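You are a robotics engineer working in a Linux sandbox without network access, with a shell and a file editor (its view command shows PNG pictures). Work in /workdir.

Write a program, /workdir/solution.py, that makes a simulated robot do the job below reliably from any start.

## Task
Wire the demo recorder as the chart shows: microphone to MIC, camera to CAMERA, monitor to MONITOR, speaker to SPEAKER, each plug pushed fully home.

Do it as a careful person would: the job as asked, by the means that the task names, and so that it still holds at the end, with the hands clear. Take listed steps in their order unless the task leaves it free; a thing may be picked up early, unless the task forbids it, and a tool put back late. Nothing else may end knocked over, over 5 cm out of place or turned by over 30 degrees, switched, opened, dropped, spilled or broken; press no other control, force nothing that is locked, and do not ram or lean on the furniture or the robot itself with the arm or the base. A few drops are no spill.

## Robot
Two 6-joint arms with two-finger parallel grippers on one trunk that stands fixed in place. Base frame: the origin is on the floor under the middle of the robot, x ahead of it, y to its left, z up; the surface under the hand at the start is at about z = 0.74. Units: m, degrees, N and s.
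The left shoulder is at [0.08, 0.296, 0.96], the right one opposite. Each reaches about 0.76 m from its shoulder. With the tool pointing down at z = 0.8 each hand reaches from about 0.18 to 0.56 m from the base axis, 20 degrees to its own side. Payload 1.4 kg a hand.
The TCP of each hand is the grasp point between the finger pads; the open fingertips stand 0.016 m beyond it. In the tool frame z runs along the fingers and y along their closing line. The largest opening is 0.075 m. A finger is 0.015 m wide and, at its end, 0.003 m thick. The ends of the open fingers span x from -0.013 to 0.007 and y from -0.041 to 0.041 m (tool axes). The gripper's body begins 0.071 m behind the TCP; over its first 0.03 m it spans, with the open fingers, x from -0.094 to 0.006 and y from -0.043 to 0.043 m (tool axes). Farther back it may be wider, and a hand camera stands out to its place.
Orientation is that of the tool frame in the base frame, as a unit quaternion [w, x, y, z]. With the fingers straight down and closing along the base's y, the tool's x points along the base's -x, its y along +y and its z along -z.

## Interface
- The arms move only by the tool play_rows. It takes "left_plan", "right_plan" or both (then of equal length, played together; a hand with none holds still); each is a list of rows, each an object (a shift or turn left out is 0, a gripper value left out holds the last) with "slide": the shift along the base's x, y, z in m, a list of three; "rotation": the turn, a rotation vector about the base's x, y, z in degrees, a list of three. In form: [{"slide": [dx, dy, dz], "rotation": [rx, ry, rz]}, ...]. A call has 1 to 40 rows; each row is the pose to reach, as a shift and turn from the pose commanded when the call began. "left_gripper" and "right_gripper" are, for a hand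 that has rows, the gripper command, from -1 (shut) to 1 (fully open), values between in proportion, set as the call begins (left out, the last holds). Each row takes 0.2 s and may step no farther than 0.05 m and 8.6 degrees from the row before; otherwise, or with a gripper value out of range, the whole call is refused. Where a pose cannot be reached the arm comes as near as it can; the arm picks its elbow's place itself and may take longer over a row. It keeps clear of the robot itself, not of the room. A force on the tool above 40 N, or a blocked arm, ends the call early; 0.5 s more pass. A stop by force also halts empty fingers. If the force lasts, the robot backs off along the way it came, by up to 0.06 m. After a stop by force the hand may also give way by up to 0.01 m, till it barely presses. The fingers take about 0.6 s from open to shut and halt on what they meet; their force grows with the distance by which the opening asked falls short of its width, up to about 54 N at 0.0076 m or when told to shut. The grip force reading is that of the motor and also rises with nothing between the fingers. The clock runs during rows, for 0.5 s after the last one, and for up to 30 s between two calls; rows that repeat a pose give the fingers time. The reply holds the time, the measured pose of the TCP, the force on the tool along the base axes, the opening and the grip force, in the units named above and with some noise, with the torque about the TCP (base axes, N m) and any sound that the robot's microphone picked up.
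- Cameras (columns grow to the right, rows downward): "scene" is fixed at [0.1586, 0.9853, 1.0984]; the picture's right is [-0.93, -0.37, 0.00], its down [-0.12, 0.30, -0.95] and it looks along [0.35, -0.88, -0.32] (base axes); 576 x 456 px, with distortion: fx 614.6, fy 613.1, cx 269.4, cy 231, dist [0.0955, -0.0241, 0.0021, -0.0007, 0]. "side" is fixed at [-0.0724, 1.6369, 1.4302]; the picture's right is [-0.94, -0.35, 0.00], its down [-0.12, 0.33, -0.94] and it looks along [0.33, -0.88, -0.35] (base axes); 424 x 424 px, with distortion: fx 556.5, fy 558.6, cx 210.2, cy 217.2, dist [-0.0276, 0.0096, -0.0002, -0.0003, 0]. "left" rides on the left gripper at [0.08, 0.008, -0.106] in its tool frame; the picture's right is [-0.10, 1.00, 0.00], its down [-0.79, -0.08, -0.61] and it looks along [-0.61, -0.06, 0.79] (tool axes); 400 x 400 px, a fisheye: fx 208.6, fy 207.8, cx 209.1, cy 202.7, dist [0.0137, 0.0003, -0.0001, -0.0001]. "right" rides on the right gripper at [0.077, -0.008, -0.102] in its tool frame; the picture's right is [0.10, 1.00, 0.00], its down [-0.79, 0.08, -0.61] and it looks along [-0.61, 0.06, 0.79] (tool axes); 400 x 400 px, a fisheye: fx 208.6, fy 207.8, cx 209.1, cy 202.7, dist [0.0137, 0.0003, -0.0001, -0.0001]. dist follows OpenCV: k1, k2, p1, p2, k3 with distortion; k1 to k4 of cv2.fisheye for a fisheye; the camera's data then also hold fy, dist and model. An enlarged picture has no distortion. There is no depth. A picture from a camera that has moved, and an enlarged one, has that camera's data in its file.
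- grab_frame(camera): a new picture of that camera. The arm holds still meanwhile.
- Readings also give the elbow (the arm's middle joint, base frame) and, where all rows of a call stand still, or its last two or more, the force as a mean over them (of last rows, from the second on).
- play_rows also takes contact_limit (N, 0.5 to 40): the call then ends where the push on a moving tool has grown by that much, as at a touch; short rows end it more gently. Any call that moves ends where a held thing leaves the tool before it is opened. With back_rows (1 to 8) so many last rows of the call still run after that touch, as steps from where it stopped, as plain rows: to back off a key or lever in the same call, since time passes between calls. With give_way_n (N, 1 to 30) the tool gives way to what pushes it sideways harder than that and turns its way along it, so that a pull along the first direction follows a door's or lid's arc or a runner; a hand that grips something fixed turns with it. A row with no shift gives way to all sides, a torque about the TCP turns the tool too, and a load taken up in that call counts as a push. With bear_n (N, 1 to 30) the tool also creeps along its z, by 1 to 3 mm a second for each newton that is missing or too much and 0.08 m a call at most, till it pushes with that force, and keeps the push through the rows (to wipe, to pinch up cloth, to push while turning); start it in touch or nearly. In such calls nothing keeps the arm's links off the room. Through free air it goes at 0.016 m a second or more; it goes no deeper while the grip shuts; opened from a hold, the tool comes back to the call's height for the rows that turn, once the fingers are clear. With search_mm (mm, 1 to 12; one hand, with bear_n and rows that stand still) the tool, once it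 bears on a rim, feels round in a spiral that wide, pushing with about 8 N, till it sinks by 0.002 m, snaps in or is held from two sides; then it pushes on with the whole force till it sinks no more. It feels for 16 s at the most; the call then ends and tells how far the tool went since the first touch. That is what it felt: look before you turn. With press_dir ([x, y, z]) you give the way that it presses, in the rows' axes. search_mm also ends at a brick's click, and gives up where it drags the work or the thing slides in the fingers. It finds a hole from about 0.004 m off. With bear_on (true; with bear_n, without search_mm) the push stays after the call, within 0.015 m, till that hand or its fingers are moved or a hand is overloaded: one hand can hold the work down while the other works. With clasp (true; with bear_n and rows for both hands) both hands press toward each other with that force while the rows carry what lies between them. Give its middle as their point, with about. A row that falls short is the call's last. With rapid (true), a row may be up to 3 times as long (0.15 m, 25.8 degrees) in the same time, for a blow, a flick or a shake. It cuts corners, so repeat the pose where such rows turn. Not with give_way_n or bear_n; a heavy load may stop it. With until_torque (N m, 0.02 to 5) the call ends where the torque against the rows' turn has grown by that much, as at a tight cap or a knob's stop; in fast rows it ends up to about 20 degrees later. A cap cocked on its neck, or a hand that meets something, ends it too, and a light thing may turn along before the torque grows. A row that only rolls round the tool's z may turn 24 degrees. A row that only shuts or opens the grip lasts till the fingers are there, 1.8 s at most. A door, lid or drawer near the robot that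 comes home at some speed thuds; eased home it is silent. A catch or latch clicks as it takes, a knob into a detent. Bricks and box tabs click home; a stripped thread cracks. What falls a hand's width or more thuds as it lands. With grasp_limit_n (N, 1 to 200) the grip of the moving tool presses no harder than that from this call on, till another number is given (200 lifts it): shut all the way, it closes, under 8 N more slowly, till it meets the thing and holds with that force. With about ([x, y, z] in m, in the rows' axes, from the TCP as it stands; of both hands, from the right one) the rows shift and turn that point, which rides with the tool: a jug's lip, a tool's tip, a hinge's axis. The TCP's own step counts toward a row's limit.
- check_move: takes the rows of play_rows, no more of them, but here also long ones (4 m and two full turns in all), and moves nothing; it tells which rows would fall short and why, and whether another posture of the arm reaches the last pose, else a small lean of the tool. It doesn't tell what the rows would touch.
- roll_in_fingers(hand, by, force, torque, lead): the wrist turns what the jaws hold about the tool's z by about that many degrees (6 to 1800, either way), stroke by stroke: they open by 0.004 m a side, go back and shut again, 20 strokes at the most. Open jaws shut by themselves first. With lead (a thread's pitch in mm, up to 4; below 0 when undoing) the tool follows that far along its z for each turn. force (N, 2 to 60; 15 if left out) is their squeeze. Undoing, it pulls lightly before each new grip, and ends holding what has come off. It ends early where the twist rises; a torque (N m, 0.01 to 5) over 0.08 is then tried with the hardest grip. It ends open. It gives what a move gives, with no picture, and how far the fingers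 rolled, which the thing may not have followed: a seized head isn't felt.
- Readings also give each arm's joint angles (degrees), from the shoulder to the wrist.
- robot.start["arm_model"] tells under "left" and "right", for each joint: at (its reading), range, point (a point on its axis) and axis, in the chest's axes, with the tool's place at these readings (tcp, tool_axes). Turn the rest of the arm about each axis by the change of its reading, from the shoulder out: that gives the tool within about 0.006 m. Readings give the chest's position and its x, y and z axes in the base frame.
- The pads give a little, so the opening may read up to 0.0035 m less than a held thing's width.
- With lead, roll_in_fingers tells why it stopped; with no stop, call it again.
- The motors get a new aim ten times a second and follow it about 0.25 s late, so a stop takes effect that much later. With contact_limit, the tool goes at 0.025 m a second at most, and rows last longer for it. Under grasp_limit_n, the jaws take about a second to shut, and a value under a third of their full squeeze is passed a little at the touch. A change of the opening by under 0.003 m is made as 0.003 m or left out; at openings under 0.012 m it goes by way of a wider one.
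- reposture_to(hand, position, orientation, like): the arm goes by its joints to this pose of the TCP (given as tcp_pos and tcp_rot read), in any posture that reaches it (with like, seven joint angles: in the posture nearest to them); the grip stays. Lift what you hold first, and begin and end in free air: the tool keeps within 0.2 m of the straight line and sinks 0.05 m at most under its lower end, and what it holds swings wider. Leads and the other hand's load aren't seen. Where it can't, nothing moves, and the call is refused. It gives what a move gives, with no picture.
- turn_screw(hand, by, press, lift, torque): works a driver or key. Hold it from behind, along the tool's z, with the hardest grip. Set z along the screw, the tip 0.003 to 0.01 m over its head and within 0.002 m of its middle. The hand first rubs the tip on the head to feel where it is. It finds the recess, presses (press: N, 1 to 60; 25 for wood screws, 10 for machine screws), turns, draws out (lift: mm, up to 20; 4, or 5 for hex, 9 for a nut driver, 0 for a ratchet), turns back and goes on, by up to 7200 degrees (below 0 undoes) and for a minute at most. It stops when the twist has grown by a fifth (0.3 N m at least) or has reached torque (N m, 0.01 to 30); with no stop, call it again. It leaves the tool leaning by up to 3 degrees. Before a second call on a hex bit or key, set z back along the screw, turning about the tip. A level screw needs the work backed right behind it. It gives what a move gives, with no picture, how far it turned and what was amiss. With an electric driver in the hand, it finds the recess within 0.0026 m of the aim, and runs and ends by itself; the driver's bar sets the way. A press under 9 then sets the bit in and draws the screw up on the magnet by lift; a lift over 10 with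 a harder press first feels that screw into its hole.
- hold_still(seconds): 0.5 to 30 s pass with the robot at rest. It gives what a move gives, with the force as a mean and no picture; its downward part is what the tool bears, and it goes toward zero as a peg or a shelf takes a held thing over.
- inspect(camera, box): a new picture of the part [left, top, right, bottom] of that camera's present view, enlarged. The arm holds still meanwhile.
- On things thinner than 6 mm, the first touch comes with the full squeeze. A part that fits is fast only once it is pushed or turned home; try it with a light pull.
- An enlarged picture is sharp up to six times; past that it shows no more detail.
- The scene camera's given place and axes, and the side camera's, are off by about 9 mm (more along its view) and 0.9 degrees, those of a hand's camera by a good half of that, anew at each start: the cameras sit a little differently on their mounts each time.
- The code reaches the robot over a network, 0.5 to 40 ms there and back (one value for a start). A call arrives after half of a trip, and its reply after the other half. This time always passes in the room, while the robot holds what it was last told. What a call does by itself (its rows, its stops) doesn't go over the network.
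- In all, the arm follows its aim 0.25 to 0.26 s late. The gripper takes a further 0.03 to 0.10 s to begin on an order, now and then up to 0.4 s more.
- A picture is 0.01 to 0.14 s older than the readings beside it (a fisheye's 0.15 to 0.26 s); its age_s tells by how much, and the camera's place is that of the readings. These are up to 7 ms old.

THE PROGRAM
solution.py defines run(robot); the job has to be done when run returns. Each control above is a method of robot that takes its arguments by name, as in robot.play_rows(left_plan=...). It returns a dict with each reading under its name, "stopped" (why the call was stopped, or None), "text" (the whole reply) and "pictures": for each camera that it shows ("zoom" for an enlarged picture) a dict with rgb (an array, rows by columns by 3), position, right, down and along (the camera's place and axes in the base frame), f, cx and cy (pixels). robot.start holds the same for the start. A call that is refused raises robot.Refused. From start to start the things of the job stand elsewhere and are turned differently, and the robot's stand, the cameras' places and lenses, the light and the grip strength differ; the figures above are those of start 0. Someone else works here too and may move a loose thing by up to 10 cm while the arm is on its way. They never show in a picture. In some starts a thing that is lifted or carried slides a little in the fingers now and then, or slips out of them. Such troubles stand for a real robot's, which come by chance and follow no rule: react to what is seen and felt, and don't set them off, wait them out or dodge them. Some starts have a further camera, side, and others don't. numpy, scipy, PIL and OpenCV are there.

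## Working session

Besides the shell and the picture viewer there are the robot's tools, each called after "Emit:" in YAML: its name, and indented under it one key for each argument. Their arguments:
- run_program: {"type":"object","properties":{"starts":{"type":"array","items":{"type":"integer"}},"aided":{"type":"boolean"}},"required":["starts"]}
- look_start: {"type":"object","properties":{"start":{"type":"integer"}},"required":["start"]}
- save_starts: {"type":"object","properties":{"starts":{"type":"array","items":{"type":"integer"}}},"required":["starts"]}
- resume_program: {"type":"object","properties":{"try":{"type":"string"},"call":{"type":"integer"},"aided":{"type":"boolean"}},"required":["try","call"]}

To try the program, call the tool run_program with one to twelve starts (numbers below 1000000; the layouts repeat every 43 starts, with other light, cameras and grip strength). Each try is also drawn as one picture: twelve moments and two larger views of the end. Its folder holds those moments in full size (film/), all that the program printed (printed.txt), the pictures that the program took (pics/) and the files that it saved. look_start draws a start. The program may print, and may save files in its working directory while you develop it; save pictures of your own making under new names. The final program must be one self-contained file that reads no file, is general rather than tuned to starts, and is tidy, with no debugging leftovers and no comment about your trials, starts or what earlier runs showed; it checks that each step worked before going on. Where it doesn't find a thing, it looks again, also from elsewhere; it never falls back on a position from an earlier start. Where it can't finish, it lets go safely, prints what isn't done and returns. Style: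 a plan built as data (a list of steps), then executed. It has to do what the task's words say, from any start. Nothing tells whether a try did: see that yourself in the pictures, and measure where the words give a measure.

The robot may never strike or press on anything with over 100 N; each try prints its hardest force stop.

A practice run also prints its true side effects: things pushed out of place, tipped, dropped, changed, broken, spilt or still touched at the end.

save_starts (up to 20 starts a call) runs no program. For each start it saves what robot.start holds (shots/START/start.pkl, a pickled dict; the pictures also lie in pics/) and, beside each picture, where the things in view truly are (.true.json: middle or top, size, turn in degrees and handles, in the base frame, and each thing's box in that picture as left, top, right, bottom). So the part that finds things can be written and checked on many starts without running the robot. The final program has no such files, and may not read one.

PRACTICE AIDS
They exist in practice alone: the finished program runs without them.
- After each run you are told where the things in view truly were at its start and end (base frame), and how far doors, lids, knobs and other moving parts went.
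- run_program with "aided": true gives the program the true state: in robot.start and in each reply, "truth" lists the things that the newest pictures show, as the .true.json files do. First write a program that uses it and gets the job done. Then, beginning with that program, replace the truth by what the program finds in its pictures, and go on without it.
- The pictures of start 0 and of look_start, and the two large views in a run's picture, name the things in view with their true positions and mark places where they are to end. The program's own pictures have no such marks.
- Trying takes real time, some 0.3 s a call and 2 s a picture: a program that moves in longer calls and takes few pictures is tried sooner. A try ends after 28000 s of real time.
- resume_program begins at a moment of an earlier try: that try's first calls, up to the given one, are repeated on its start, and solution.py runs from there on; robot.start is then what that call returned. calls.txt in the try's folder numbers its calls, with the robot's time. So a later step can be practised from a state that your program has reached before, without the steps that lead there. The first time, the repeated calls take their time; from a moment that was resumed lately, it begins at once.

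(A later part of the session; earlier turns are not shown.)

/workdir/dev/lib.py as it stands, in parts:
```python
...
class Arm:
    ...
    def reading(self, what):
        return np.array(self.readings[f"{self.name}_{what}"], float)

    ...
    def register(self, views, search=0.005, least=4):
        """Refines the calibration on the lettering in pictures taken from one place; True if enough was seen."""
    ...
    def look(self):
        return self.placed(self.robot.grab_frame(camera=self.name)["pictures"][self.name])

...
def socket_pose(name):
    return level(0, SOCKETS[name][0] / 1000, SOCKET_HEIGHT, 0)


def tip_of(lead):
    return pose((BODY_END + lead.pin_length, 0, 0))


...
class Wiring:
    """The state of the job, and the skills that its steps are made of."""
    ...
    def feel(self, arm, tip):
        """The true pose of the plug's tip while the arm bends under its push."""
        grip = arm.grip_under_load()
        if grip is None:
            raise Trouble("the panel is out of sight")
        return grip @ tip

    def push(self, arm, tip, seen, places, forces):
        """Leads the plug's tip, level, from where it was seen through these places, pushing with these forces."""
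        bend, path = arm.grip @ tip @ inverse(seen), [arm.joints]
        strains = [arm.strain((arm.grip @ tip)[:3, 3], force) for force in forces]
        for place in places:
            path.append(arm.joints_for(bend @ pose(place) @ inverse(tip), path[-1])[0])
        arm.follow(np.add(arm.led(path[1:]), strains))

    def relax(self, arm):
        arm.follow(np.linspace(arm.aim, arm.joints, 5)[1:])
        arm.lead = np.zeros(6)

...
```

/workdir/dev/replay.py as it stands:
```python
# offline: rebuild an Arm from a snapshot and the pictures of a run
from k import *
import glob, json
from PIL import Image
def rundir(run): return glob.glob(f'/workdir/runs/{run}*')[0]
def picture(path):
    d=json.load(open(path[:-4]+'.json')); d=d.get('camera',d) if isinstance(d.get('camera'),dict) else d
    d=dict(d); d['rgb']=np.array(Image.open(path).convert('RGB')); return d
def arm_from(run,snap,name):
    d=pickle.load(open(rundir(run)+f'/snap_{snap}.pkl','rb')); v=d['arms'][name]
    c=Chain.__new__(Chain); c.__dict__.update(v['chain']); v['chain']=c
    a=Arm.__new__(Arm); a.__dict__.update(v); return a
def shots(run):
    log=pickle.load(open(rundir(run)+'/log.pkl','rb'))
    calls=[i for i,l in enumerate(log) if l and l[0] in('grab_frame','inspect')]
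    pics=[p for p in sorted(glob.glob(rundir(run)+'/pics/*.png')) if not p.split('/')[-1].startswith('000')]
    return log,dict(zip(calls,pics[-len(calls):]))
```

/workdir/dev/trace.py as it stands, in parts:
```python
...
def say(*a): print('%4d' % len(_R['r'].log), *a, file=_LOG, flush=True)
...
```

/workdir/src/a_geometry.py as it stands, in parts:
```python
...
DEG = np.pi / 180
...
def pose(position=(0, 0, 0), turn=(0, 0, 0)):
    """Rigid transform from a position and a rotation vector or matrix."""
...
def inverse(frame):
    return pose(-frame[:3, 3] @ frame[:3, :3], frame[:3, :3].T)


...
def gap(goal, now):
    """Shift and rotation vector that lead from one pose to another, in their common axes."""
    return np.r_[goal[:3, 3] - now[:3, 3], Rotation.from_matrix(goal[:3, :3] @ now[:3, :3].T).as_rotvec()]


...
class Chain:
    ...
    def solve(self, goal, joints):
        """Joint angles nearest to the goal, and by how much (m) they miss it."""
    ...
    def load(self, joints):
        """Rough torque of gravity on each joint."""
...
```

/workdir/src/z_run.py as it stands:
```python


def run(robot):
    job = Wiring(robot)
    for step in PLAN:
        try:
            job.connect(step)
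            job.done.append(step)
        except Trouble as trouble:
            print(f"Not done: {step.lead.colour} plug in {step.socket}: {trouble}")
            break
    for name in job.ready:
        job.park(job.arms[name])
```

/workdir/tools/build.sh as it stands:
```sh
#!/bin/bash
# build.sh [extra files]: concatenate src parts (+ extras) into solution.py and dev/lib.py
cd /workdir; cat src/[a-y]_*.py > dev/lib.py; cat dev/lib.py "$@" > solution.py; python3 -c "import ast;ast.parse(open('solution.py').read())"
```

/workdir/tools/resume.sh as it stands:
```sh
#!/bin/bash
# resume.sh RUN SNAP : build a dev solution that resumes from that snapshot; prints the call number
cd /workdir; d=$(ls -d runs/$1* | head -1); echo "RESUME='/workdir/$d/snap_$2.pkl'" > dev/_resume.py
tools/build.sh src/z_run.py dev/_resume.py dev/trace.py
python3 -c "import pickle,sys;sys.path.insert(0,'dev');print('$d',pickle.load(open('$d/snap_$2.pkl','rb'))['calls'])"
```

View /workdir/out/m1.png

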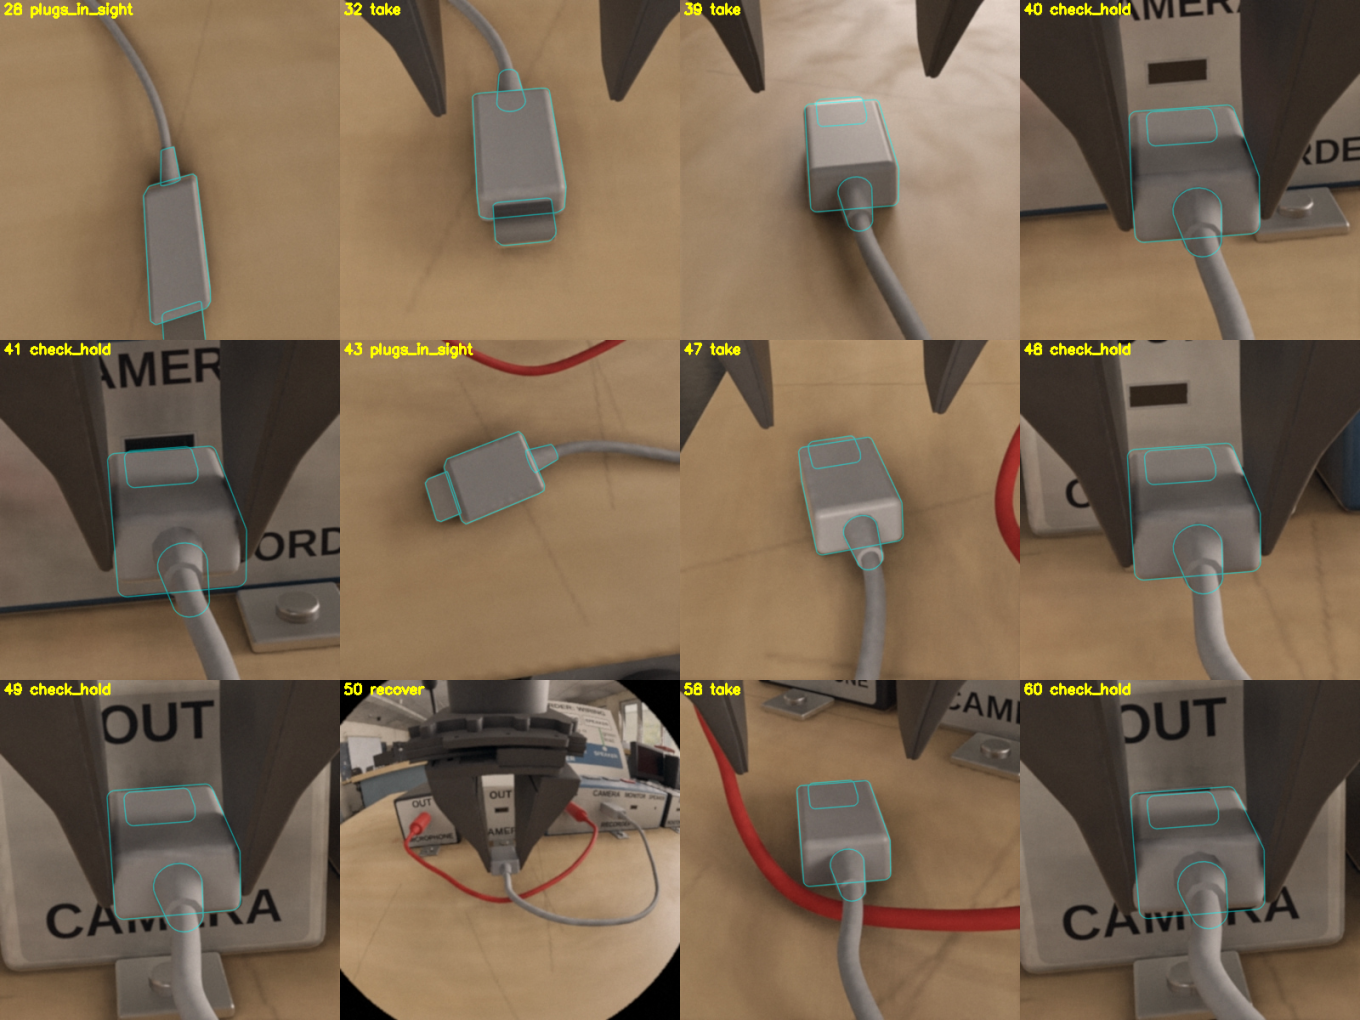

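```bash
cd /workdir; cat > tools/t.sh <<'EOF'
#!/bin/bash
# t.sh RUN [from-call] [to-call]: short trace
f=$(ls -d /workdir/runs/$1* | head -1)/trace.txt
awk -v a=${2:-0} -v b=${3:-99999} '$1+0>=a && $1+0<=b && $1 ~ /^[0-9]+$/' $f | grep -v "plugs_in_sight (" | grep -v " reg \[" | grep -v "calibrate True" | grep -v "take False\|sight False" | sed 's/ rows F/ F/; s/read \[[^]]*\]//; s/  */ /g; s/the commanded pose is now the measured one//; s/the left arm was stopped://; s/the right arm was stopped://' | cut -c1-${W:-150}
EOF
chmod +x tools/t.sh; tools/t.sh 020_start1 | awk '!/ feed /|| /F (1[0-9]|2)/' | head -120
```

```text
 0 == step MIC
 0 rows ['(440.0 0.0 740.0 | 6.0 0.0 0.0)', '(440.0 -5.0 740.0 | -6.0 0.0 0.0)', '(435.0 -15.0 740.0 | 18.0 0.0 0.0)', '(445.0 5.0 740.0 | -18.0 0.0 0
 2 reg#0 find_devices False [ 0. 0. 0. -0. -0. -0.]
 2 rows ['(440.0 5.0 740.0 | 6.0 0.0 0.0)', '(435.0 -10.0 740.0 | 18.0 0.0 0.0)', '(435.0 -5.0 740.0 | -6.0 0.0 0.0)', '(430.0 -25.0 740.0 | 30.0 0.0 
 3 [play_rows] left hand out of reach, approached as far as the arm can: row 4 (row 4: the arm would meet the other arm; short by 0.018 m and 0.0 degr
 3 !! connect/calibrate/find_devices/travel  out of reach
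 3 rows ['(440.0 5.0 740.0 | 6.0 0.0 0.0)', '(435.0 -10.0 740.0 | 18.0 0.0 0.0)', '(435.0 -5.0 740.0 | -6.0 0.0 0.0)', '(430.0 -25.0 740.0 | 30.0 0.0 
 5 reg#1 find_devices False [ 0. 0. 0. -0. 0. 0.]
 5 rows ['(435.0 5.0 740.0 | 6.0 0.0 0.0)', '(430.0 -5.0 740.0 | 18.0 0.0 0.0)', '(430.0 0.0 740.0 | -6.0 0.0 0.0)', '(425.0 -25.0 740.0 | 30.0 0.0 0.
 7 reg#2 find_devices False [ 0. 0. 0. -0. 0. 0.]
 7 rows ['(435.0 20.0 740.0 | 6.0 0.0 0.0)', '(425.0 55.0 740.0 | -3.0 0.0 0.0)', '(430.0 10.0 740.0 | 18.0 0.0 0.0)', '(425.0 65.0 740.0 | -15.0 0.0 
 9 reg#3 find_devices True [-29.4 12.2 9. -3.3 -2.1 -2.4]
 15 tips True [-6.8 5.2 -3.9 -0.3 -0.1 -0.2]
 25 calibrated left row (453.5 54.1 728.1 | -0.5 1.4 2.7)
 27 spot#11 [('0.84', '-6 331 160')]
 28 plug (-6.6 330.9 7.4 | 164.6 0.2 -0.0)
 31 fit#14 take (-6.9 330.1 7.5 | 163.9 0.8 -0.0) q 0.98 rel (0.1 0.9 0.1 | -0.7 0.6 -0.0)
 34 took at (-6.6 330.9 7.0 | -15.4 -10.0 -0.0) held (1.8 -0.0 0.0 | -180.0 -10.3 -0.1) w 14.0
 38 laid (-136.3 218.0 65.3 | 77.4 -10.0 0.3)
 40 spot#15 [('0.93', '-140 218 -130'), ('0.56', '-126 235 50')]
 41 plug (-139.8 217.3 7.4 | -127.1 2.1 0.5)
 44 fit#18 take (-139.9 219.5 7.5 | -127.5 1.3 0.5) q 0.69 rel (-1.8 -1.5 0.1 | -0.4 -0.7 0.0)
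 47 took at (-136.2 222.0 6.4 | -106.1 0.0 0.0) held (6.6 0.0 0.9 | -0.0 0.1 -0.3) w 13.6
 50 fit#19 check_hold (-83.6 84.5 41.9 | 0.7 -1.1 -0.0) q 0.88 rel (4.3 -0.4 1.7 | 0.2 -1.4 -0.0)
 55 fit#20 check_hold (-46.9 84.3 41.8 | -0.0 -0.7 0.1) q 0.78 rel (3.9 -0.1 1.8 | 0.1 -0.6 0.0)
 57 enter (3.4 84.5 39.6 | 0.3 -0.0 -0.2) 7 F 4 f [-7. 2.5 -0.5] w 13.6
 63 feed (10.8 84.4 40.1 | 0.1 -0.7 -0.4) 12 F 10 f [-11.1 2. -0.7] w 13.6
 65 feed (11.5 84.5 39.5 | 0.2 0.0 -0.0) 12 F 10 f [-15.4 2.1 0.3] w 13.6
 67 feed (11.4 84.6 40.1 | -0.1 -0.0 0.1) 2 F 13 f [-17.2 2.1 0.3] w 13.6
 69 feed (11.8 84.8 40.1 | -0.1 -0.0 0.1) 2 F 16 f [-20.5 2.3 -0.8] w 13.6
 71 feed (12.9 84.4 39.8 | -0.1 0.1 -0.0) 12 F 19 f [-23.3 2.4 0.6] w 13.6
 73 feed (13.1 84.5 40.0 | -0.1 0.1 -0.0) 2 F 22 f [-25.9 2.9 0.4] w 13.6
 75 feed (13.3 84.6 40.0 | 0.0 0.1 -0.0) 2 F 25 f [-25.9 1.5 -0.9] w 13.6
 76 [play_rows] heard: snap
 77 feed (23.0 84.5 41.1 | 0.5 -1.5 -0.8) 12 F 25 f [-27.3 2.1 -1.5] w 13.6
 79 insert (23.4 84.4 41.0 | 0.4 -1.3 -0.8) 
 81 DONE MIC
 81 == step microphone
 83 spot#21 [('0.94', '-92 249 80'), ('0.56', '-96 227 -100')]
 84 plug (-91.6 248.4 7.0 | 76.5 0.6 -0.2)
 87 fit#24 take (-91.6 248.2 7.1 | 75.9 -0.1 -0.3) q 0.94 rel (-0.2 -0.0 0.1 | -0.6 -0.7 -0.0)
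 90 took at (-93.0 242.6 6.4 | 76.5 0.0 0.0) held (4.1 -0.0 0.9 | 0.0 0.0 0.6) w 13.6
 93 fit#25 check_hold (-87.6 253.6 40.0 | -0.4 -0.5 -0.6) q 0.88 rel (1.8 -0.4 0.4 | 0.3 -1.2 -0.0)
 98 fit#26 check_hold (-48.0 254.2 40.5 | 0.0 -2.8 0.1) q 0.87 rel (2.0 -0.1 0.1 | 0.2 -3.0 0.0)
 100 enter (3.5 254.0 39.8 | -0.5 -0.2 0.0) 7 F 4 f [-6.7 -0.3 -0.3] w 13.6
 114 feed (16.8 255.1 40.3 | -0.0 -0.3 0.4) 12 F 10 f [-15.9 0.2 1.9] w 13.6
 116 feed (17.0 255.1 40.4 | -0.1 -0.2 -0.2) 12 F 10 f [-15.2 -1. 2. ] w 13.6
 118 feed (17.0 254.7 40.4 | -0.3 -0.1 -0.1) 2 F 13 f [-16.7 0.4 0.2] w 13.6
 120 feed (17.6 255.0 40.3 | 0.1 -0.1 -0.5) 2 F 16 f [-18.7 0.7 0.6] w 13.6
 122 feed (20.2 255.0 40.2 | -0.1 -0.6 0.1) 12 F 19 f [-20.2 0.8 -1.2] w 13.6
 124 feed (24.6 255.2 40.8 | -0.2 -0.9 0.5) 12 F 19 f [-21.1 0.5 -1.2] w 14.0
 125 [play_rows] heard: snap
 126 feed (28.0 255.3 40.8 | 0.2 -1.1 -0.5) 12 F 19 f [-22.1 -0.6 -1.1] w 14.0
 128 insert (28.0 255.2 40.6 | 0.2 -0.8 -0.5) 
 130 DONE microphone
 130 == step CAMERA
 132 spot#27 [('0.98', '-91 484 170'), ('0.49', '-69 482 0')]
 133 plug (-89.4 483.1 6.1 | 169.5 -0.6 -1.2)
 136 fit#30 take (-87.9 482.3 6.0 | 169.3 -1.2 -0.9) q 0.99 rel (-1.6 0.5 -0.1 | -0.2 -0.6 0.3)
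 139 took at (-89.4 483.1 4.4 | -10.5 24.0 0.0) held (-3.2 0.0 0.3 | -180.0 24.1 0.0) w 20.0
 143 laid (-134.2 323.4 65.7 | 130.5 23.5 0.8)
 145 spot#31 [('0.92', '-133 316 -70'), ('0.90', '-35 479 30'), ('0.47', '-53 466 -140'), ('0.46', '-140 337 110')]
 147 plug (-134.5 317.9 6.1 | -68.8 0.3 1.5)
 150 fit#37 take (-134.3 319.7 6.1 | -68.3 -0.7 1.2) q 0.84 rel (-1.5 0.8 -0.1 | 0.6 -1.0 -0.3)
 153 took at (-136.7 323.5 6.4 | -68.8 0.0 0.0) held (3.9 -0.0 -0.5 | -0.0 0.0 -0.5) w 20.0
 157 fit#38 check_hold (-63.5 30.4 38.9 | -0.8 -0.8 0.9) q 0.95 rel (3.8 -0.4 0.2 | -0.8 -1.3 0.3)
 162 fit#39 check_hold (-34.1 27.0 41.2 | 0.0 -6.0 -0.2) q 0.72 rel (-4.3 0.1 0.8 | 0.2 -5.8 -0.2)
 164 enter (-1.2 28.2 40.2 | -0.3 0.5 0.3) 7 F 4 f [-9.1 3.6 1.2] w 20.0
 166 enter (-1.1 28.1 40.1 | -0.3 0.5 0.3) 7 F 4 f [-10. 2.8 2.1] w 20.0
 168 enter (-1.1 28.4 39.9 | 0.4 -0.4 0.1) 36 F 4 f [-4.2 1.2 2.6] w 20.0
 170 enter (-1.4 28.2 39.7 | 0.0 0.3 0.4) 7 F 4 f [-10.3 3.8 1.6] w 20.0
 172 enter (-1.1 28.1 39.7 | -0.0 -0.3 0.4) 36 F 4 f [-2. -4. 2.5] w 20.0
 174 enter (-1.2 28.0 39.7 | -0.3 0.5 0.0) 7 F 4 f [-9. 2.1 2.4] w 20.0
 176 enter (-0.9 28.2 39.7 | 0.1 -0.1 0.4) 36 F 4 f [-1. -3.7 0.1] w 20.0
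 176 !! connect/insert/enter the plug did not find the socket
 178 insert (-0.6 28.5 40.0 | 0.2 -0.1 0.3) 
 181 !! connect/insert the plug did not snap home
 181 recover w 20.0
 188 spot#41 [('0.91', '-78 29 -10'), ('0.68', '-209 -22 -100'), ('0.55', '-143 196 70'), ('0.43', '-100 31 180')]
 191 plug (-144.5 201.1 5.1 | 80.3 5.1 0.3)
 194 fit#48 take (-145.2 202.1 5.1 | 79.9 2.0 0.1) q 0.93 rel (0.9 0.9 0.1 | -0.4 -3.1 -0.1)
 197 took at (-145.5 195.2 6.4 | 80.3 0.0 0.0) held (5.0 0.0 -0.5 | 0.0 0.1 0.2) w 20.0
 201 fit#49 check_hold (-64.8 30.0 40.7 | -0.7 -1.0 -0.1) q 0.90 rel (2.5 -0.3 0.0 | -0.1 -1.6 -0.1)
 206 fit#50 check_hold (-25.0 27.1 39.6 | 0.2 -4.7 -1.0) q 0.88 rel (3.7 -0.1 -0.8 | 0.3 -4.6 -0.8)
 208 enter (0.5 28.9 40.1 | -0.1 0.4 0.2) 7 F 4 f [-9.3 2.5 1.4] w 20.0
 210 enter (0.6 28.6 39.9 | -0.2 0.3 0.5) 7 F 4 f [-9.8 3.4 2.1] w 20.0
 212 enter (0.4 28.9 39.9 | 0.6 -0.4 0.2) 36 F 4 f [-5. 1.5 1.7] w 20.0
 214 enter (0.6 28.7 39.9 | 0.1 0.3 0.6) 7 F 4 f [-10. 4.9 1.1] w 20.0
 216 enter (1.0 28.6 39.8 | 0.4 -0.1 0.3) 36 F 4 f [-2.6 -3.2 -1.4] w 20.0
 218 enter (0.9 28.7 40.2 | -0.2 0.4 0.3) 7 F 4 f [-9.6 3.8 1.5] w 20.0
 220 enter (0.8 28.6 40.0 | 0.3 -0.2 0.2) 36 F 4 f [-2.9 -1.1 -1.2] w 20.0
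 220 !! connect/insert/enter the plug did not find the socket
 222 insert (1.1 28.7 40.3 | 0.3 -0.2 0.2) 
 227 !! connect/insert the plug did not snap home
 227 recover w 20.0
 234 spot#52 [('0.65', '-88 31 10'), ('0.59', '-207 -22 -100'), ('0.41', '-109 23 -160')]
 239 spot#59 []
 241 spot#60 []
 243 spot#62 []
 245 spot#63 [('0.63', '-88 28 10'), ('0.46', '-211 25 -90'), ('0.45', '-209 63 90')]
 248 plug (-86.9 28.6 5.3 | -173.2 0.9 0.1)
 251 fit#70 take (-84.6 27.2 5.3 | -173.6 1.1 0.0) q 0.37 rel (-2.2 1.7 0.0 | -0.5 0.1 -0.1)
 254 !! connect/turn_round/take the fingers did not get the plug
 254 recover w 11.6
 260 spot#72 [('0.67', '-208 -25 -100'), ('0.65', '-91 25 10'), ('0.41', '-203 -3 70')]
 265 spot#79 []
 267 spot#80 []
 269 spot#81 []
 271 spot#82 [('0.64', '-90 20 0'), ('0.46', '-210 32 -90'), ('0.46', '-208 60 90')]
 274 plug (-89.8 23.0 5.2 | -175.0 0.3 0.3)
 277 fit#89 take (-89.9 21.7 5.2 | -173.8 0.4 0.2) q 0.41 rel (0.2 1.3 -0.0 | 1.2 0.1 -0.0)
 280 !! connect/turn_round/take the fingers did not get the plug
 280 recover w 11.2
 286 spot#91 [('0.65', '-91 23 10'), ('0.65', '-207 -27 -100'), ('0.41', '-112 15 -160'), ('0.40', '-202 -5 70')]
 292 spot#100 []
 294 spot#101 []
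 296 spot#102 []
 298 spot#103 [('0.64', '-91 17 0'), ('0.46', '-209 30 -90'), ('0.42', '-207 57 90')]
 301 plug (-91.2 20.0 5.3 | -174.9 0.3 0.4)
 304 fit#110 take (-91.2 18.4 5.3 | -173.8 0.4 0.4) q 0.40 rel (0.2 1.6 -0.0 | 1.2 0.0 -0.0)
```

View /workdir/runs/020_start1/film.png

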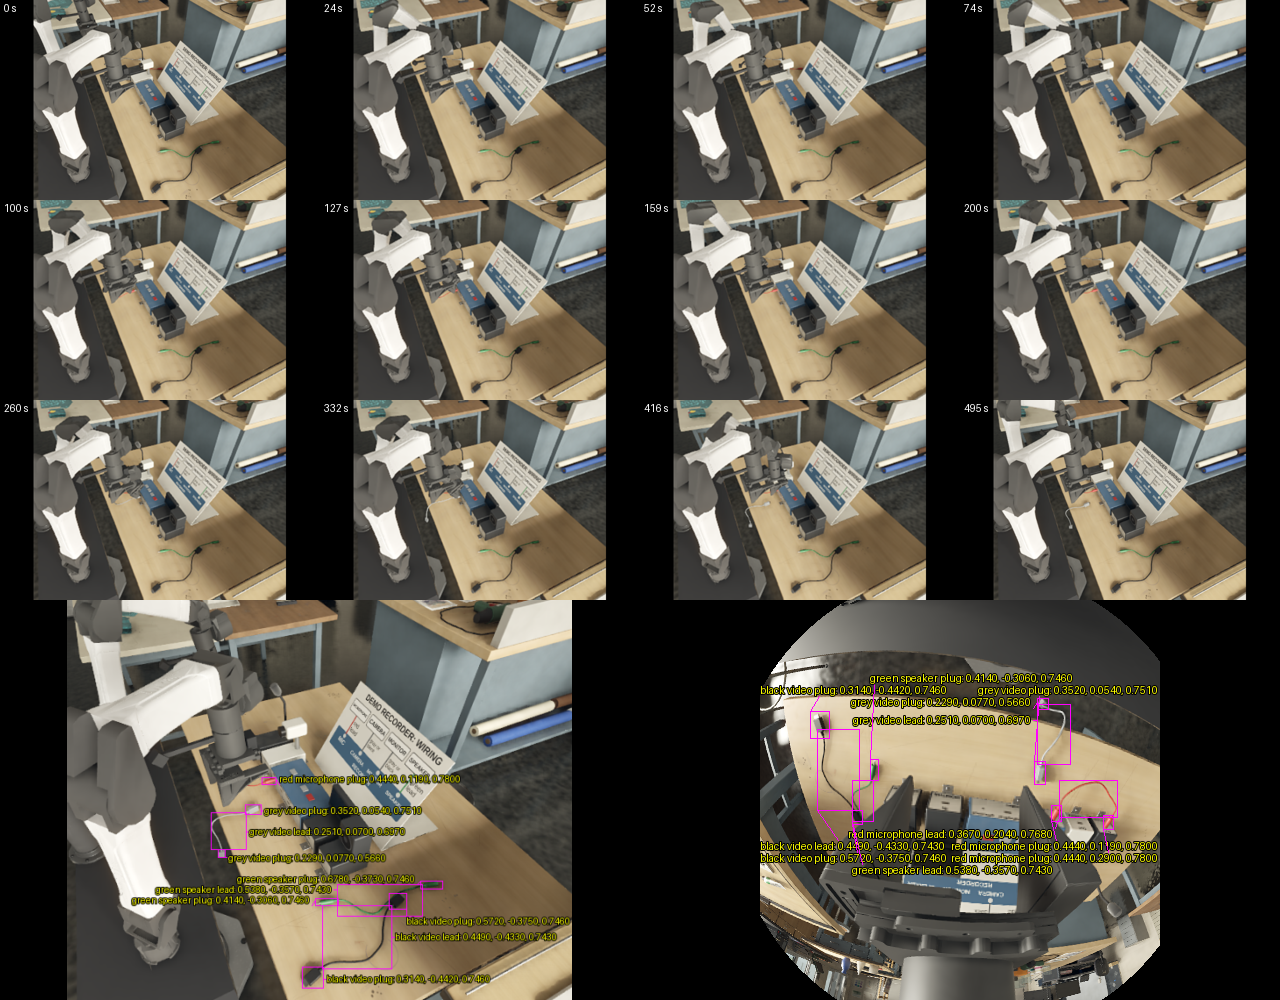

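```bash
cd /workdir/dev; cat > t_blk.py <<'EOF'
from replay import *
def go(run,name='left'):
    log=pickle.load(open(rundir(run)+'/log.pkl','rb')); arm=arm_from(run,'MIC',name); cmd=arm.tool_read
    for i,l in enumerate(log):
        if not l or l[0]!='play_rows' or name+'_plan' not in l[1]: continue
        rows=l[1][name+'_plan']; arm.readings.update(l[2]); r=rows[-1]
        new=pose(cmd[:3,3]+r['slide'],pose(turn=np.array(r['rotation'])*DEG)[:3,:3]@cmd[:3,:3])
        d=gap(new,arm.tool_read); q,miss=arm.chain.solve(new,arm.joints); f=arm.reading('force')
        if abs(f[0])>23 or l[2]['stopped']: print(i+1,len(rows),'dp %.0f da %.1f'%(np.linalg.norm(d[:3])*1000,np.linalg.norm(d[3:])/DEG),'dq',(q-arm.joints)/DEG,'miss %.1f'%(miss*1000),f,l[2].get(name+'_mean force'),l[2]['clock'],(l[2]['stopped'] or '')[:45])
        cmd=arm.tool_read if l[2]['stopped'] else new
for r in ('019','020_start0','020_start1','020_start2'): print(r); go(r)
arm=arm_from('019','MIC','left'); print(arm.chain.limits/DEG)
EOF
python3 t_blk.py
```

```text
019
90 4 dp 146 da 27.2 dq [  1.2   -0.89  -6.8  -19.47  -1.54   0.51] miss 0.0 [-24.1   0.9   0.6] [-23.86, 0.41, 0.87] 141.5 
91 4 dp 173 da 32.6 dq [  1.24  -1.17  -7.69 -23.63  -1.99   0.55] miss 0.0 [-25.5   1.    0.2] [-26.25, 0.58, 0.51] 142.8 
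92 4 dp 199 da 37.9 dq [  1.51  -1.61  -8.55 -27.59  -2.2    0.65] miss 0.0 [-30.2   0.9   0.8] [-30.22, 0.57, 0.45] 144.1 
93 4 dp 230 da 44.0 dq [  1.54  -1.82  -9.91 -32.12  -2.88   0.3 ] miss 0.0 [-0.2  0.  -2.7] [-31.17, 0.31, 1.51] 145.3 stopped in row 4 (left hand): the arm was blo
96 6 dp 44 da 6.7 dq [-1.08 -7.05  3.24 10.55 -0.59 -1.25] miss 0.0 [ 1.5 -0.3 -5.9] None 147.3 stopped in row 5 (left hand): the force on th
020_start0
258 14 dp 177 da 34.3 dq [ -0.77  -1.37  -6.97 -25.88   2.68  -0.28] miss 0.0 [-24.8  -0.1   2.8] [-25.07, 0.85, 2.12] 373.9 
260 4 dp 209 da 41.0 dq [ -1.13  -1.69  -8.04 -31.02   3.47   0.02] miss 0.0 [-0.2 -1.3 -1. ] [-25.42, 1.76, 2.12] 375.3 stopped in row 4 (left hand): the arm was blo
306 14 dp 170 da 33.1 dq [ -0.64  -1.58  -6.64 -24.75   2.22   0.05] miss 0.0 [-28.5   1.3   5.3] [-27.31, 1.39, 4.74] 425.3 
308 4 dp 201 da 39.1 dq [ -0.97  -1.92  -7.79 -29.31   2.86  -0.42] miss 0.0 [-2.2 -1.3  0.2] [-29.39, 0.74, 4.88] 426.7 stopped in row 4 (left hand): the arm was blo
358 14 dp 172 da 33.4 dq [ -0.8   -1.35  -6.77 -25.23   2.2   -0.24] miss 0.0 [-28.4   1.    5. ] [-27.69, 1.4, 5.2] 483.5 
360 4 dp 202 da 39.9 dq [ -1.1   -1.71  -7.49 -30.61   2.88  -0.68] miss 0.0 [-1.4 -1.1  1.5] [-29.28, 0.83, 5.12] 484.8 stopped in row 4 (left hand): the arm was blo
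411 14 dp 173 da 33.8 dq [ -0.53  -1.56  -6.59 -25.5    2.91   0.01] miss 0.0 [-26.3   0.1   4.2] [-26.01, 0.34, 4.39] 540.6 
413 4 dp 205 da 40.2 dq [ -0.89  -1.94  -7.62 -30.45   3.59  -0.3 ] miss 0.0 [-1.4 -1.  -0.6] [-28.33, 0.02, 4.02] 542.0 stopped in row 4 (left hand): the arm was blo
455 4 dp 144 da 28.2 dq [ -0.57  -1.02  -5.47 -21.58   2.04   0.07] miss 0.0 [-25.6   0.    5.8] [-23.85, 0.71, 5.13] 586.3 
457 14 dp 170 da 33.4 dq [ -0.74  -1.33  -6.59 -25.33   2.26   0.07] miss 0.0 [-29.2   0.9   5.4] [-28.98, 1.14, 6.02] 589.8 
459 4 dp 200 da 39.6 dq [ -0.98  -1.74  -7.48 -30.23   2.99  -0.36] miss 0.0 [-2.2 -1.1  1.4] [-29.74, 0.6, 6.28] 591.1 stopped in row 4 (left hand): the arm was blo
473 18 dp 298 da 43.7 dq [-35.85  -0.13  -7.21  32.4   38.84 -39.35] miss 0.0 [ 7.2 -5.  -4.2] None 605.0 stopped in row 10 (left hand): the force on t
020_start1
70 14 dp 159 da 29.4 dq [  1.55   3.35 -13.03 -16.98  11.04   2.57] miss 0.0 [-23.3   2.4   0.6] [-23.13, 3.13, 0.79] 116.5 
72 4 dp 181 da 34.3 dq [  1.1    3.16 -13.71 -20.89  12.46   2.17] miss 0.0 [-25.9   2.9   0.4] [-24.27, 2.65, -0.38] 118.0 
74 4 dp 201 da 38.8 dq [  0.83   2.8  -14.27 -24.3   13.82   1.75] miss 0.0 [-25.9   1.5  -0.9] [-26.28, 1.95, -1.11] 119.5 
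76 14 dp 197 da 37.7 dq [  1.14   2.13 -14.09 -22.68  13.68   1.98] miss 0.0 [-27.3   2.1  -1.5] [-26.55, 2.49, -1.39] 123.1 
020_start2
114 4 dp 208 da 40.4 dq [ -0.97  -1.43  -8.19 -30.75   1.47  -0.38] miss 0.0 [-0.8 -0.9 -0.6] [-26.08, -2.39, 2.05] 160.0 stopped in row 4 (left hand): the arm was blo
165 4 dp 204 da 39.3 dq [ -0.2   -2.34  -7.93 -28.99   1.45   0.81] miss 0.0 [ 0.2 -0.6 -1.1] [-24.06, -0.88, 0.31] 215.9 stopped in row 4 (left hand): the arm was blo
216 14 dp 172 da 33.1 dq [ -0.34  -1.91  -6.72 -24.42   2.01  -0.12] miss 0.0 [-23.5  -0.3   1.4] [-24.57, -0.23, 1.6] 275.5 
218 4 dp 203 da 39.6 dq [ -0.64  -2.24  -7.45 -29.87   1.7    0.4 ] miss 0.0 [-1.3 -0.9  0.1] [-24.78, -2.09, 0.85] 277.1 stopped in row 4 (left hand): the arm was blo
270 4 dp 205 da 39.5 dq [ -1.03  -2.24  -7.95 -29.27   0.89  -0.82] miss 0.0 [-0.9 -1.1 -1.7] [-24.53, -0.86, 0.38] 335.9 stopped in row 4 (left hand): the arm was blo
325 14 dp 164 da 31.2 dq [ -0.87  -2.25  -6.51 -22.35   1.26  -0.83] miss 0.0 [-24.1  -2.1   1.9] [-23.67, -1.2, 1.7] 400.6 
[[-148.  173.]
 [ -88.  118.]
 [   2.  175.]
 [ -88.   88.]
 [   2.  178.]
 [-118.  118.]]
```

```bash
cd /workdir; tools/t.sh 020_start2 0 340 | awk '!/ feed /|| /F (1[0-9]|2)/' | grep -v "spot#\| plug (\|!! connect/insert/feed\|take (" | cut -c1-110 | head -110
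```

```text
 0 == step MIC
 0 rows ['(445.0 40.0 740.0 | 0.0 0.0 0.0)', '(445.0 30.0 740.0 | 12.0 0.0 0.0)', '(455.0 50.0 740.0 | -12.0 0
 2 reg#0 find_devices True [-2.1 -1.7 2.2 2.7 -1.4 -3.3]
 8 tips True [-6. 1.3 1.5 -0.1 -0.3 0.1]
 18 calibrated left row (455.6 38.0 746.5 | 3.3 0.8 -3.2)
 27 took at (-60.0 333.4 5.5 | -17.3 12.0 0.0) held (0.9 0.0 2.1 | -180.0 12.1 0.0) w 13.5
 31 laid (-135.4 221.9 64.5 | 91.1 11.2 0.8)
 40 took at (-135.6 226.4 6.4 | -108.0 0.0 0.0) held (6.0 0.0 0.8 | -0.0 0.7 -0.1) w 13.5
 43 fit#16 check_hold (-88.4 87.0 38.8 | -0.7 -0.8 1.1) q 0.86 rel (0.2 -0.3 -0.2 | -0.4 -1.5 0.0)
 48 fit#17 check_hold (-51.8 84.6 38.3 | -0.1 -1.8 -0.1) q 0.91 rel (0.8 -0.3 0.1 | -0.1 -1.9 0.0)
 50 enter (1.8 84.1 40.9 | 0.1 -0.0 0.1) 7 F 4 f [-7. 1.1 -0.2] w 13.5
 62 feed (18.3 84.5 40.2 | 0.3 -0.4 -0.1) 12 F 10 f [-13.5 2.7 -1.4] w 13.5
 64 feed (19.6 84.3 40.2 | -0.0 0.4 0.6) 12 F 10 f [-15. 1.6 3.9] w 13.5
 66 feed (19.8 84.5 39.8 | -0.2 0.4 0.6) 12 F 10 f [-14.2 -0.4 4.4] w 13.5
 68 feed (19.8 84.6 40.3 | -0.0 0.4 0.6) 2 F 13 f [-14.3 -1. 1.3] w 13.5
 70 feed (23.2 84.4 40.2 | 0.1 -0.1 0.1) 2 F 16 f [-12.6 -1.8 -0.6] w 13.5
 72 feed (27.4 84.4 40.3 | 0.3 -0.6 0.1) 2 F 16 f [-18.5 1.7 -0.6] w 13.5
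 73 [play_rows] heard: snap
 74 feed (30.3 84.5 40.8 | 0.3 -0.5 0.2) 2 F 16 f [-19.7 1. -1.3] w 13.5
 76 insert (30.2 84.2 40.3 | 0.2 -0.3 0.3) 
 78 DONE MIC
 78 == step microphone
 87 took at (-101.5 240.3 6.4 | 79.2 0.0 0.0) held (6.0 -0.0 0.9 | 0.0 0.3 0.2) w 13.3
 90 fit#22 check_hold (-86.0 255.3 41.0 | 0.4 -1.1 -0.7) q 0.86 rel (0.9 -0.2 0.3 | 0.4 -1.0 -0.0)
 95 fit#23 check_hold (-49.7 254.2 40.1 | 0.3 -3.7 -0.0) q 0.86 rel (2.3 0.0 -0.1 | 0.6 -3.6 -0.0)
 97 enter (4.6 254.8 40.0 | 0.3 0.2 0.2) 7 F 4 f [-5. -1.3 -0.4] w 13.3
 105 feed (16.9 254.9 40.1 | 0.2 -0.8 0.3) 12 F 10 f [-12.5 -0.2 -1.2] w 13.3
 107 feed (17.7 254.9 39.9 | -0.1 0.6 -0.3) 12 F 10 f [-15.9 -1.2 3.2] w 13.3
 109 feed (17.8 254.8 39.9 | -0.0 0.6 -0.3) 2 F 13 f [-12.2 -0.7 4.4] w 13.3
 111 feed (18.3 254.9 40.2 | -0.0 0.3 -0.4) 2 F 16 f [-14.8 -0.5 2.2] w 13.3
 113 feed (18.6 254.9 40.1 | 0.2 0.2 0.1) 12 F 19 f [-22.9 -1.6 2.2] w 13.3
 114 [play_rows] stopped in row 4 (left hand): the arm was blocked; 
 116 insert (19.0 254.7 39.9 | 0.2 0.3 -0.3) 
 123 !! connect/insert the plug did not snap home
 123 recover w 13.5
 136 took at (-108.4 249.3 6.4 | 34.4 0.0 0.0) held (5.8 0.0 0.8 | -0.0 0.4 -0.1) w 13.5
 139 fit#29 check_hold (-87.0 254.8 41.4 | 0.2 -0.7 -0.0) q 0.82 rel (0.8 -0.2 0.3 | 0.4 -0.9 -0.0)
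 144 fit#30 check_hold (-48.9 253.8 40.1 | 0.2 -3.0 -0.1) q 0.86 rel (2.0 -0.0 -0.3 | 0.5 -2.6 -0.1)
 146 enter (4.8 254.4 40.2 | 0.0 0.0 -0.0) 7 F 4 f [-4.7 -1.3 -0.6] w 13.5
 158 feed (17.0 254.9 40.2 | 0.0 0.5 -0.2) 12 F 10 f [-15.2 -1. 3.1] w 13.5
 160 feed (17.2 254.8 40.7 | -0.1 0.4 -0.2) 2 F 13 f [-17.9 -2.4 1.5] w 13.5
 162 feed (17.5 255.0 40.1 | -0.0 0.4 -0.2) 2 F 16 f [-19.3 -0.2 -0.6] w 13.5
 164 feed (18.4 255.3 40.2 | -0.1 0.3 0.3) 12 F 19 f [-22.4 -1.3 1.2] w 13.5
 165 [play_rows] stopped in row 4 (left hand): the arm was blocked; 
 167 insert (18.3 255.1 40.3 | 0.0 0.3 0.1) 
 174 !! connect/insert the plug did not snap home
 174 recover w 13.5
 187 took at (-117.3 252.4 6.4 | 36.9 0.0 0.0) held (5.1 -0.0 0.9 | -0.0 -0.1 0.3) w 13.5
 190 fit#36 check_hold (-86.2 253.5 39.3 | -0.3 -0.7 0.5) q 0.90 rel (1.7 -0.0 0.6 | 0.3 -0.9 0.0)
 195 fit#37 check_hold (-47.8 254.3 40.4 | 0.1 -2.0 -0.1) q 0.91 rel (2.0 -0.3 0.4 | 0.1 -1.9 -0.1)
 197 enter (3.6 254.5 40.3 | -0.1 -0.1 -0.0) 7 F 4 f [-4.9 -0.3 -1.3] w 13.5
 207 feed (13.9 255.2 41.0 | 0.0 -0.6 -0.0) 12 F 10 f [-10.2 0.5 -1.1] w 13.5
 209 feed (15.5 255.4 40.6 | 0.0 0.3 0.5) 12 F 10 f [-14.3 -0.1 1.2] w 13.5
 211 feed (16.0 255.0 40.9 | 0.2 0.3 0.3) 12 F 10 f [-16.6 -1.1 2.9] w 13.5
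 213 feed (16.3 254.6 40.6 | -0.1 0.1 -0.1) 2 F 13 f [-20.1 -1.3 3.2] w 13.5
 215 feed (16.0 255.1 40.8 | -0.1 0.1 -0.2) 2 F 16 f [-22.2 -0.3 1.6] w 13.5
 217 feed (17.0 255.3 40.8 | 0.1 0.2 0.5) 12 F 19 f [-23.5 -0.3 1.4] w 13.5
 218 [play_rows] stopped in row 4 (left hand): the arm was blocked; 
 220 insert (17.1 255.1 40.9 | -0.0 0.3 -0.2) 
 226 reg#38 grip_under_load False [0. 0. 0. 0. 0. 0.]
 226 recover w 13.5
 239 took at (-118.1 245.9 6.4 | 32.0 0.0 0.0) held (5.8 -0.0 0.9 | 0.0 0.2 0.3) w 13.5
 242 fit#44 check_hold (-88.5 255.1 39.8 | 0.1 -0.8 -0.0) q 0.91 rel (0.6 -0.1 0.1 | 0.2 -1.1 0.1)
 247 fit#45 check_hold (-50.9 255.1 39.3 | 0.5 -1.2 0.0) q 0.90 rel (0.4 -0.1 0.1 | 0.1 -1.2 -0.1)
 249 enter (4.3 254.9 40.1 | -0.1 -0.0 -0.0) 7 F 4 f [-6.1 -1. -2.9] w 13.5
 259 feed (15.9 255.1 40.6 | -0.1 -0.9 0.0) 12 F 10 f [-12.2 -1.6 -1.2] w 13.5
 261 feed (17.2 255.0 40.0 | 0.0 0.5 -0.1) 12 F 10 f [-16.1 -1.3 2.7] w 13.5
 263 feed (17.4 255.3 40.1 | 0.1 0.4 -0.2) 12 F 10 f [-16.6 -1.3 3.6] w 13.5
 265 feed (17.5 254.8 40.1 | -0.0 0.4 -0.0) 2 F 13 f [-16.5 -0.7 2.8] w 13.5
 267 feed (17.4 255.0 40.7 | 0.2 0.4 0.2) 2 F 16 f [-17.2 1.2 1.1] w 13.5
 269 feed (18.6 255.2 40.1 | -0.0 0.2 0.2) 12 F 19 f [-21.2 -1.8 0.9] w 13.5
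 270 [play_rows] stopped in row 4 (left hand): the arm was blocked; 
 272 insert (18.4 255.0 40.2 | -0.1 0.3 0.2) 
 279 !! connect/insert the plug did not snap home
 279 recover w 13.5
 292 took at (-105.4 243.1 6.4 | 23.7 0.0 0.0) held (4.3 -0.0 0.9 | 0.0 0.1 0.0) w 13.5
 295 fit#51 check_hold (-87.0 254.3 40.3 | 0.4 -0.8 -0.2) q 0.95 rel (1.0 -0.2 0.0 | 0.4 -1.3 -0.0)
 300 fit#52 check_hold (-48.9 255.2 39.9 | 0.3 -1.4 0.0) q 0.85 rel (1.2 -0.1 0.3 | 0.4 -1.3 -0.0)
 302 enter (2.9 255.0 40.4 | 0.2 -0.2 0.1) 7 F 4 f [-6.1 0.7 -2. ] w 13.5
 312 feed (14.3 254.9 40.6 | -0.2 -0.9 -0.5) 12 F 10 f [-9.1 -1.1 -3.5] w 13.5
 314 feed (15.7 255.2 40.3 | 0.1 0.1 -0.0) 12 F 10 f [-14.8 -0.3 0.5] w 13.5
 316 feed (16.0 254.8 40.6 | 0.2 -0.0 0.2) 12 F 10 f [-15.1 0.3 2.8] w 13.5
 318 feed (16.3 254.9 40.4 | 0.3 0.3 0.2) 2 F 13 f [-19.5 -1. 2.3] w 13.5
 320 feed (17.0 254.8 40.6 | 0.1 0.1 -0.1) 2 F 16 f [-22.5 -2.5 3.3] w 13.5
 322 feed (19.5 255.0 40.1 | 0.0 -0.3 -0.0) 12 F 19 f [-21.7 -1.5 0.1] w 13.5
 324 feed (24.0 255.0 40.6 | 0.0 -0.5 -0.1) 12 F 19 f [-22.4 -2.4 -0.6] w 13.5
 325 [play_rows] heard: snap
 326 feed (27.3 255.1 40.5 | 0.1 -0.5 -0.2) 12 F 19 f [-24.1 -2.1 1.9] w 13.5
 328 insert (27.3 255.1 40.5 | 0.0 -0.4 -0.2) 
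 330 DONE microphone
 330 == step CAMERA
 339 took at (-84.3 466.8 4.4 | -3.4 24.0 0.0) held (-3.0 -0.0 0.5 | 180.0 24.2 -0.1) w 19.9
```

```bash
cd /workdir
cat > dev/x1.py <<'EOF'
def _insert(self, arm, step, held):
    socket, lead = socket_pose(step.socket), step.lead
    arm.register([arm.look()], 0.007)
    tip, centre, ahead = held @ tip_of(lead), socket[:3, 3], np.array([1.0, 0, 0])
    for distance in (0.016, 0.008):
        arm.go(socket @ pose((-distance, 0, 0.01)) @ inverse(tip), stride=0.008)
        arm.register([arm.look()])
    seen = arm.grip @ tip
    for k in range(2):
        self.push(arm, tip, seen, [(x, centre[1], 0.05) for x in np.linspace(seen[0, 3], seen[0,3]+0.008 - 0.005*k, 6)], np.outer([0, 0, 0, 0, 1, 3], ahead))
        seen = self.feel(arm, tip)
    touch = seen[0, 3]; tip = tip @ pose((-touch, 0, 0)); seen = seen @ pose((-touch, 0, 0))
    self.push(arm, tip, seen, [(-0.002, centre[1], 0.05), (-0.005, centre[1], 0.048), (-0.006, centre[1], 0.044), (-0.006, centre[1], 0.041), (-0.005, centre[1], 0.04)], np.zeros((5, 3)))
    seen = self.feel(arm, tip)
    self.push(arm, tip, seen, centre + np.outer([-0.004, -0.003, -0.002, -0.001, 0, 0.001, 0.002], ahead), np.outer([0, 0, 0, 0, 1, 2.5, 4], ahead))
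    seen = self.feel(arm, tip); arm.heard_snap = False
    for f in (7, 11, 15, 18):
        self.push(arm, tip, seen, [centre + (seen[0, 3] + 0.002, 0, 0)] * 2, np.outer([f, f], ahead)); seen = self.feel(arm, tip)
    for f in (24, 27, 30, 33):
        if arm.heard_snap: break
        t = self.readings['clock']
        try:
            self.push(arm, tip, seen, [centre + (seen[0, 3] + 0.002, 0, 0)] * 5, np.outer([18, f, f, f, 16], ahead))
        except Trouble as e: say(e)
        seen = self.feel(arm, tip); say('pulse', f, self.readings['clock'] - t)
    self.relax(arm); self.feel(arm, tip)
    raise SystemExit
Wiring.insert = _insert
EOF
tools/resume.sh 020_start0 camera; tools/build.sh src/z_run.py dev/_resume.py dev/x1.py dev/trace.py
```

```text
runs/020_start0 181
```

Emit:
resume_program:
  try: "020_start0"
  call: 181

```text
start 0: the program ran to its end; ended at 308 s after 37 calls; force stops 0; side effects: dr grey lead b is still touched; picture: runs/021_start0/film.png
truly, at the start (base frame, m): red microphone lead middle [0.521, 0.453, 0.744]; red microphone plug middle [0.376, 0.438, 0.747], turned 86.0 degrees; red microphone plug middle [0.663, 0.417, 0.747], turned -94.0 degrees; grey video lead middle [0.442, 0.537, 0.743]; grey video plug middle [0.312, 0.5, 0.746], turned 95.0 degrees; grey video plug middle [0.578, 0.524, 0.746], turned -85.0 degrees; black video lead middle [0.49, -0.385, 0.743]; black video plug middle [0.354, -0.389, 0.746], turned 102.0 degrees; black video plug middle [0.615, -0.332, 0.746], turned -78.0 degrees; green speaker lead middle [0.576, -0.308, 0.743]; green speaker plug middle [0.447, -0.268, 0.746], turned 83.0 degrees; green speaker plug middle [0.716, -0.303, 0.746], turned -97.0 degrees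; wiring chart middle [0.717, 0.096, 0.873], turned -96.0 degrees
truly, at the end (base frame, m): red microphone lead middle [0.367, 0.253, 0.767]; red microphone plug middle [0.444, 0.169, 0.78], turned -90.0 degrees; red microphone plug middle [0.443, 0.34, 0.78], turned -90.0 degrees; grey video lead middle [0.359, 0.181, 0.768]; grey video plug middle [0.433, 0.113, 0.78], turned -90.0 degrees; grey video plug middle [0.433, 0.251, 0.78], turned -90.0 degrees; black video lead middle [0.49, -0.385, 0.743]; black video plug middle [0.354, -0.389, 0.746], turned 102.0 degrees; black video plug middle [0.615, -0.332, 0.746], turned -78.0 degrees; green speaker lead middle [0.576, -0.308, 0.743]; green speaker plug middle [0.447, -0.268, 0.746], turned 83.0 degrees; green speaker plug middle [0.716, -0.303, 0.746], turned -97.0 degrees; wiring chart middle [0.717, 0.096, 0.873], turned -96.0 degrees
```

```bash
cd /workdir; cut -c1-200 runs/021_start0/trace.txt | tail -24
```

```text
 184   fit#2 plugs_in_sight (-144.0 198.3 5.7 | -77.0 -0.1 -0.9) q 0.77 rel (0.2 -0.5 -0.3 | 3.0 -0.1 -0.9)
 185   fit#3 plugs_in_sight (-210.4 135.5 6.3 | -90.4 1.4 -0.1) q 0.38 rel (-1.9 2.0 0.3 | -0.4 1.4 -0.1)
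 185   fit#4 plugs_in_sight (-211.1 136.8 6.0 | 84.6 -3.5 -3.6) q 0.29 rel (3.2 -1.4 0.0 | -5.4 -3.5 -3.6)
 186   fit#5 plugs_in_sight (-212.8 199.7 4.9 | -30.8 -0.2 -4.1) q 0.49 rel (-0.8 0.8 -1.1 | -0.8 -0.2 -4.1)
 186   fit#6 plugs_in_sight (-211.5 198.8 5.0 | 151.8 1.2 1.6) q 0.46 rel (-0.8 -0.7 -1.0 | 1.8 1.2 1.6)
 186  plug (-144.1 198.6 5.7 | 102.8 0.8 -0.8)
 189   fit#7 take (-144.5 197.7 5.6 | 102.6 0.1 -0.8) q 0.95 rel (-0.8 0.6 -0.0 | -0.2 -0.7 -0.1)
 192  took at (-142.7 192.7 6.4 | 95.8 0.0 0.0) held (6.8 0.0 -0.4 | -0.0 -0.1 0.3) w 20.4
 194   reg [ 0.2 -0.4  0.2  0.1 -0.1 -0.1] (-74.4 165.0 39.9 | -0.7 0.3 -1.0)
 196   reg [-0.6 -1.5 -0.1 -0.2  0.1 -0.2] (-46.6 165.1 50.1 | 0.1 0.0 -0.2)
 198   reg [ 0.5  0.7 -0.   0.2 -0.1  0.1] (-36.9 165.3 52.2 | -0.1 -0.0 -0.4)
 200   insert (-1.5 166.3 48.6 | -0.0 0.5 -0.3) 6 rows F 3 read [ -0.3 167.1  49.2] f [-8.7  0.3  0.9] w 20.1
 202   insert (-1.5 168.1 48.8 | 0.2 0.5 0.2) 6 rows F 3 read [ -0.2 169.2  49.2] f [-7.1  0.2  1. ] w 20.1
 204   insert (-4.9 170.4 39.5 | 0.8 0.1 0.4) 5 rows F 0 read [ -4.6 168.9  40. ] f [-3.3  1.6  0.9] w 20.1
 206   insert (1.7 167.0 39.8 | 0.3 -0.2 0.0) 7 rows F 4 read [  3.  167.3  40.8] f [-7.9  0.4  1.6] w 20.1
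 208   insert (2.2 166.6 40.1 | 0.2 -0.4 -0.1) 2 rows F 7 read [  4.6 168.   41.6] f [-11.5  -1.1   0.4] w 20.1
 210   insert (3.4 166.5 40.2 | -0.0 -0.2 -0.4) 2 rows F 11 read [  7.  168.4  42.5] f [-15.6   0.4   0. ] w 20.0
 212   insert (3.6 166.4 40.3 | -0.1 -0.2 -0.3) 2 rows F 15 read [  8.2 168.   43.3] f [-18.3   1.9   0.4] w 20.0
 214   insert (5.8 166.3 40.2 | 0.4 -0.8 -0.3) 2 rows F 18 read [ 12.1 168.4  44.2] f [-19.8   2.1   0. ] w 20.0
 215    [play_rows] heard: snap
 216   insert (9.2 166.2 40.6 | 0.1 -1.3 -0.1) 5 rows F 16 read [ 14.2 168.1  44.1] f [-18.1   1.6  -1.6] w 20.0
 216 pulse 24 2.400000000000034
 218   insert (9.3 166.2 40.2 | -0.1 -1.2 -0.1) 
 218 real 68 s cpu 3 s
```

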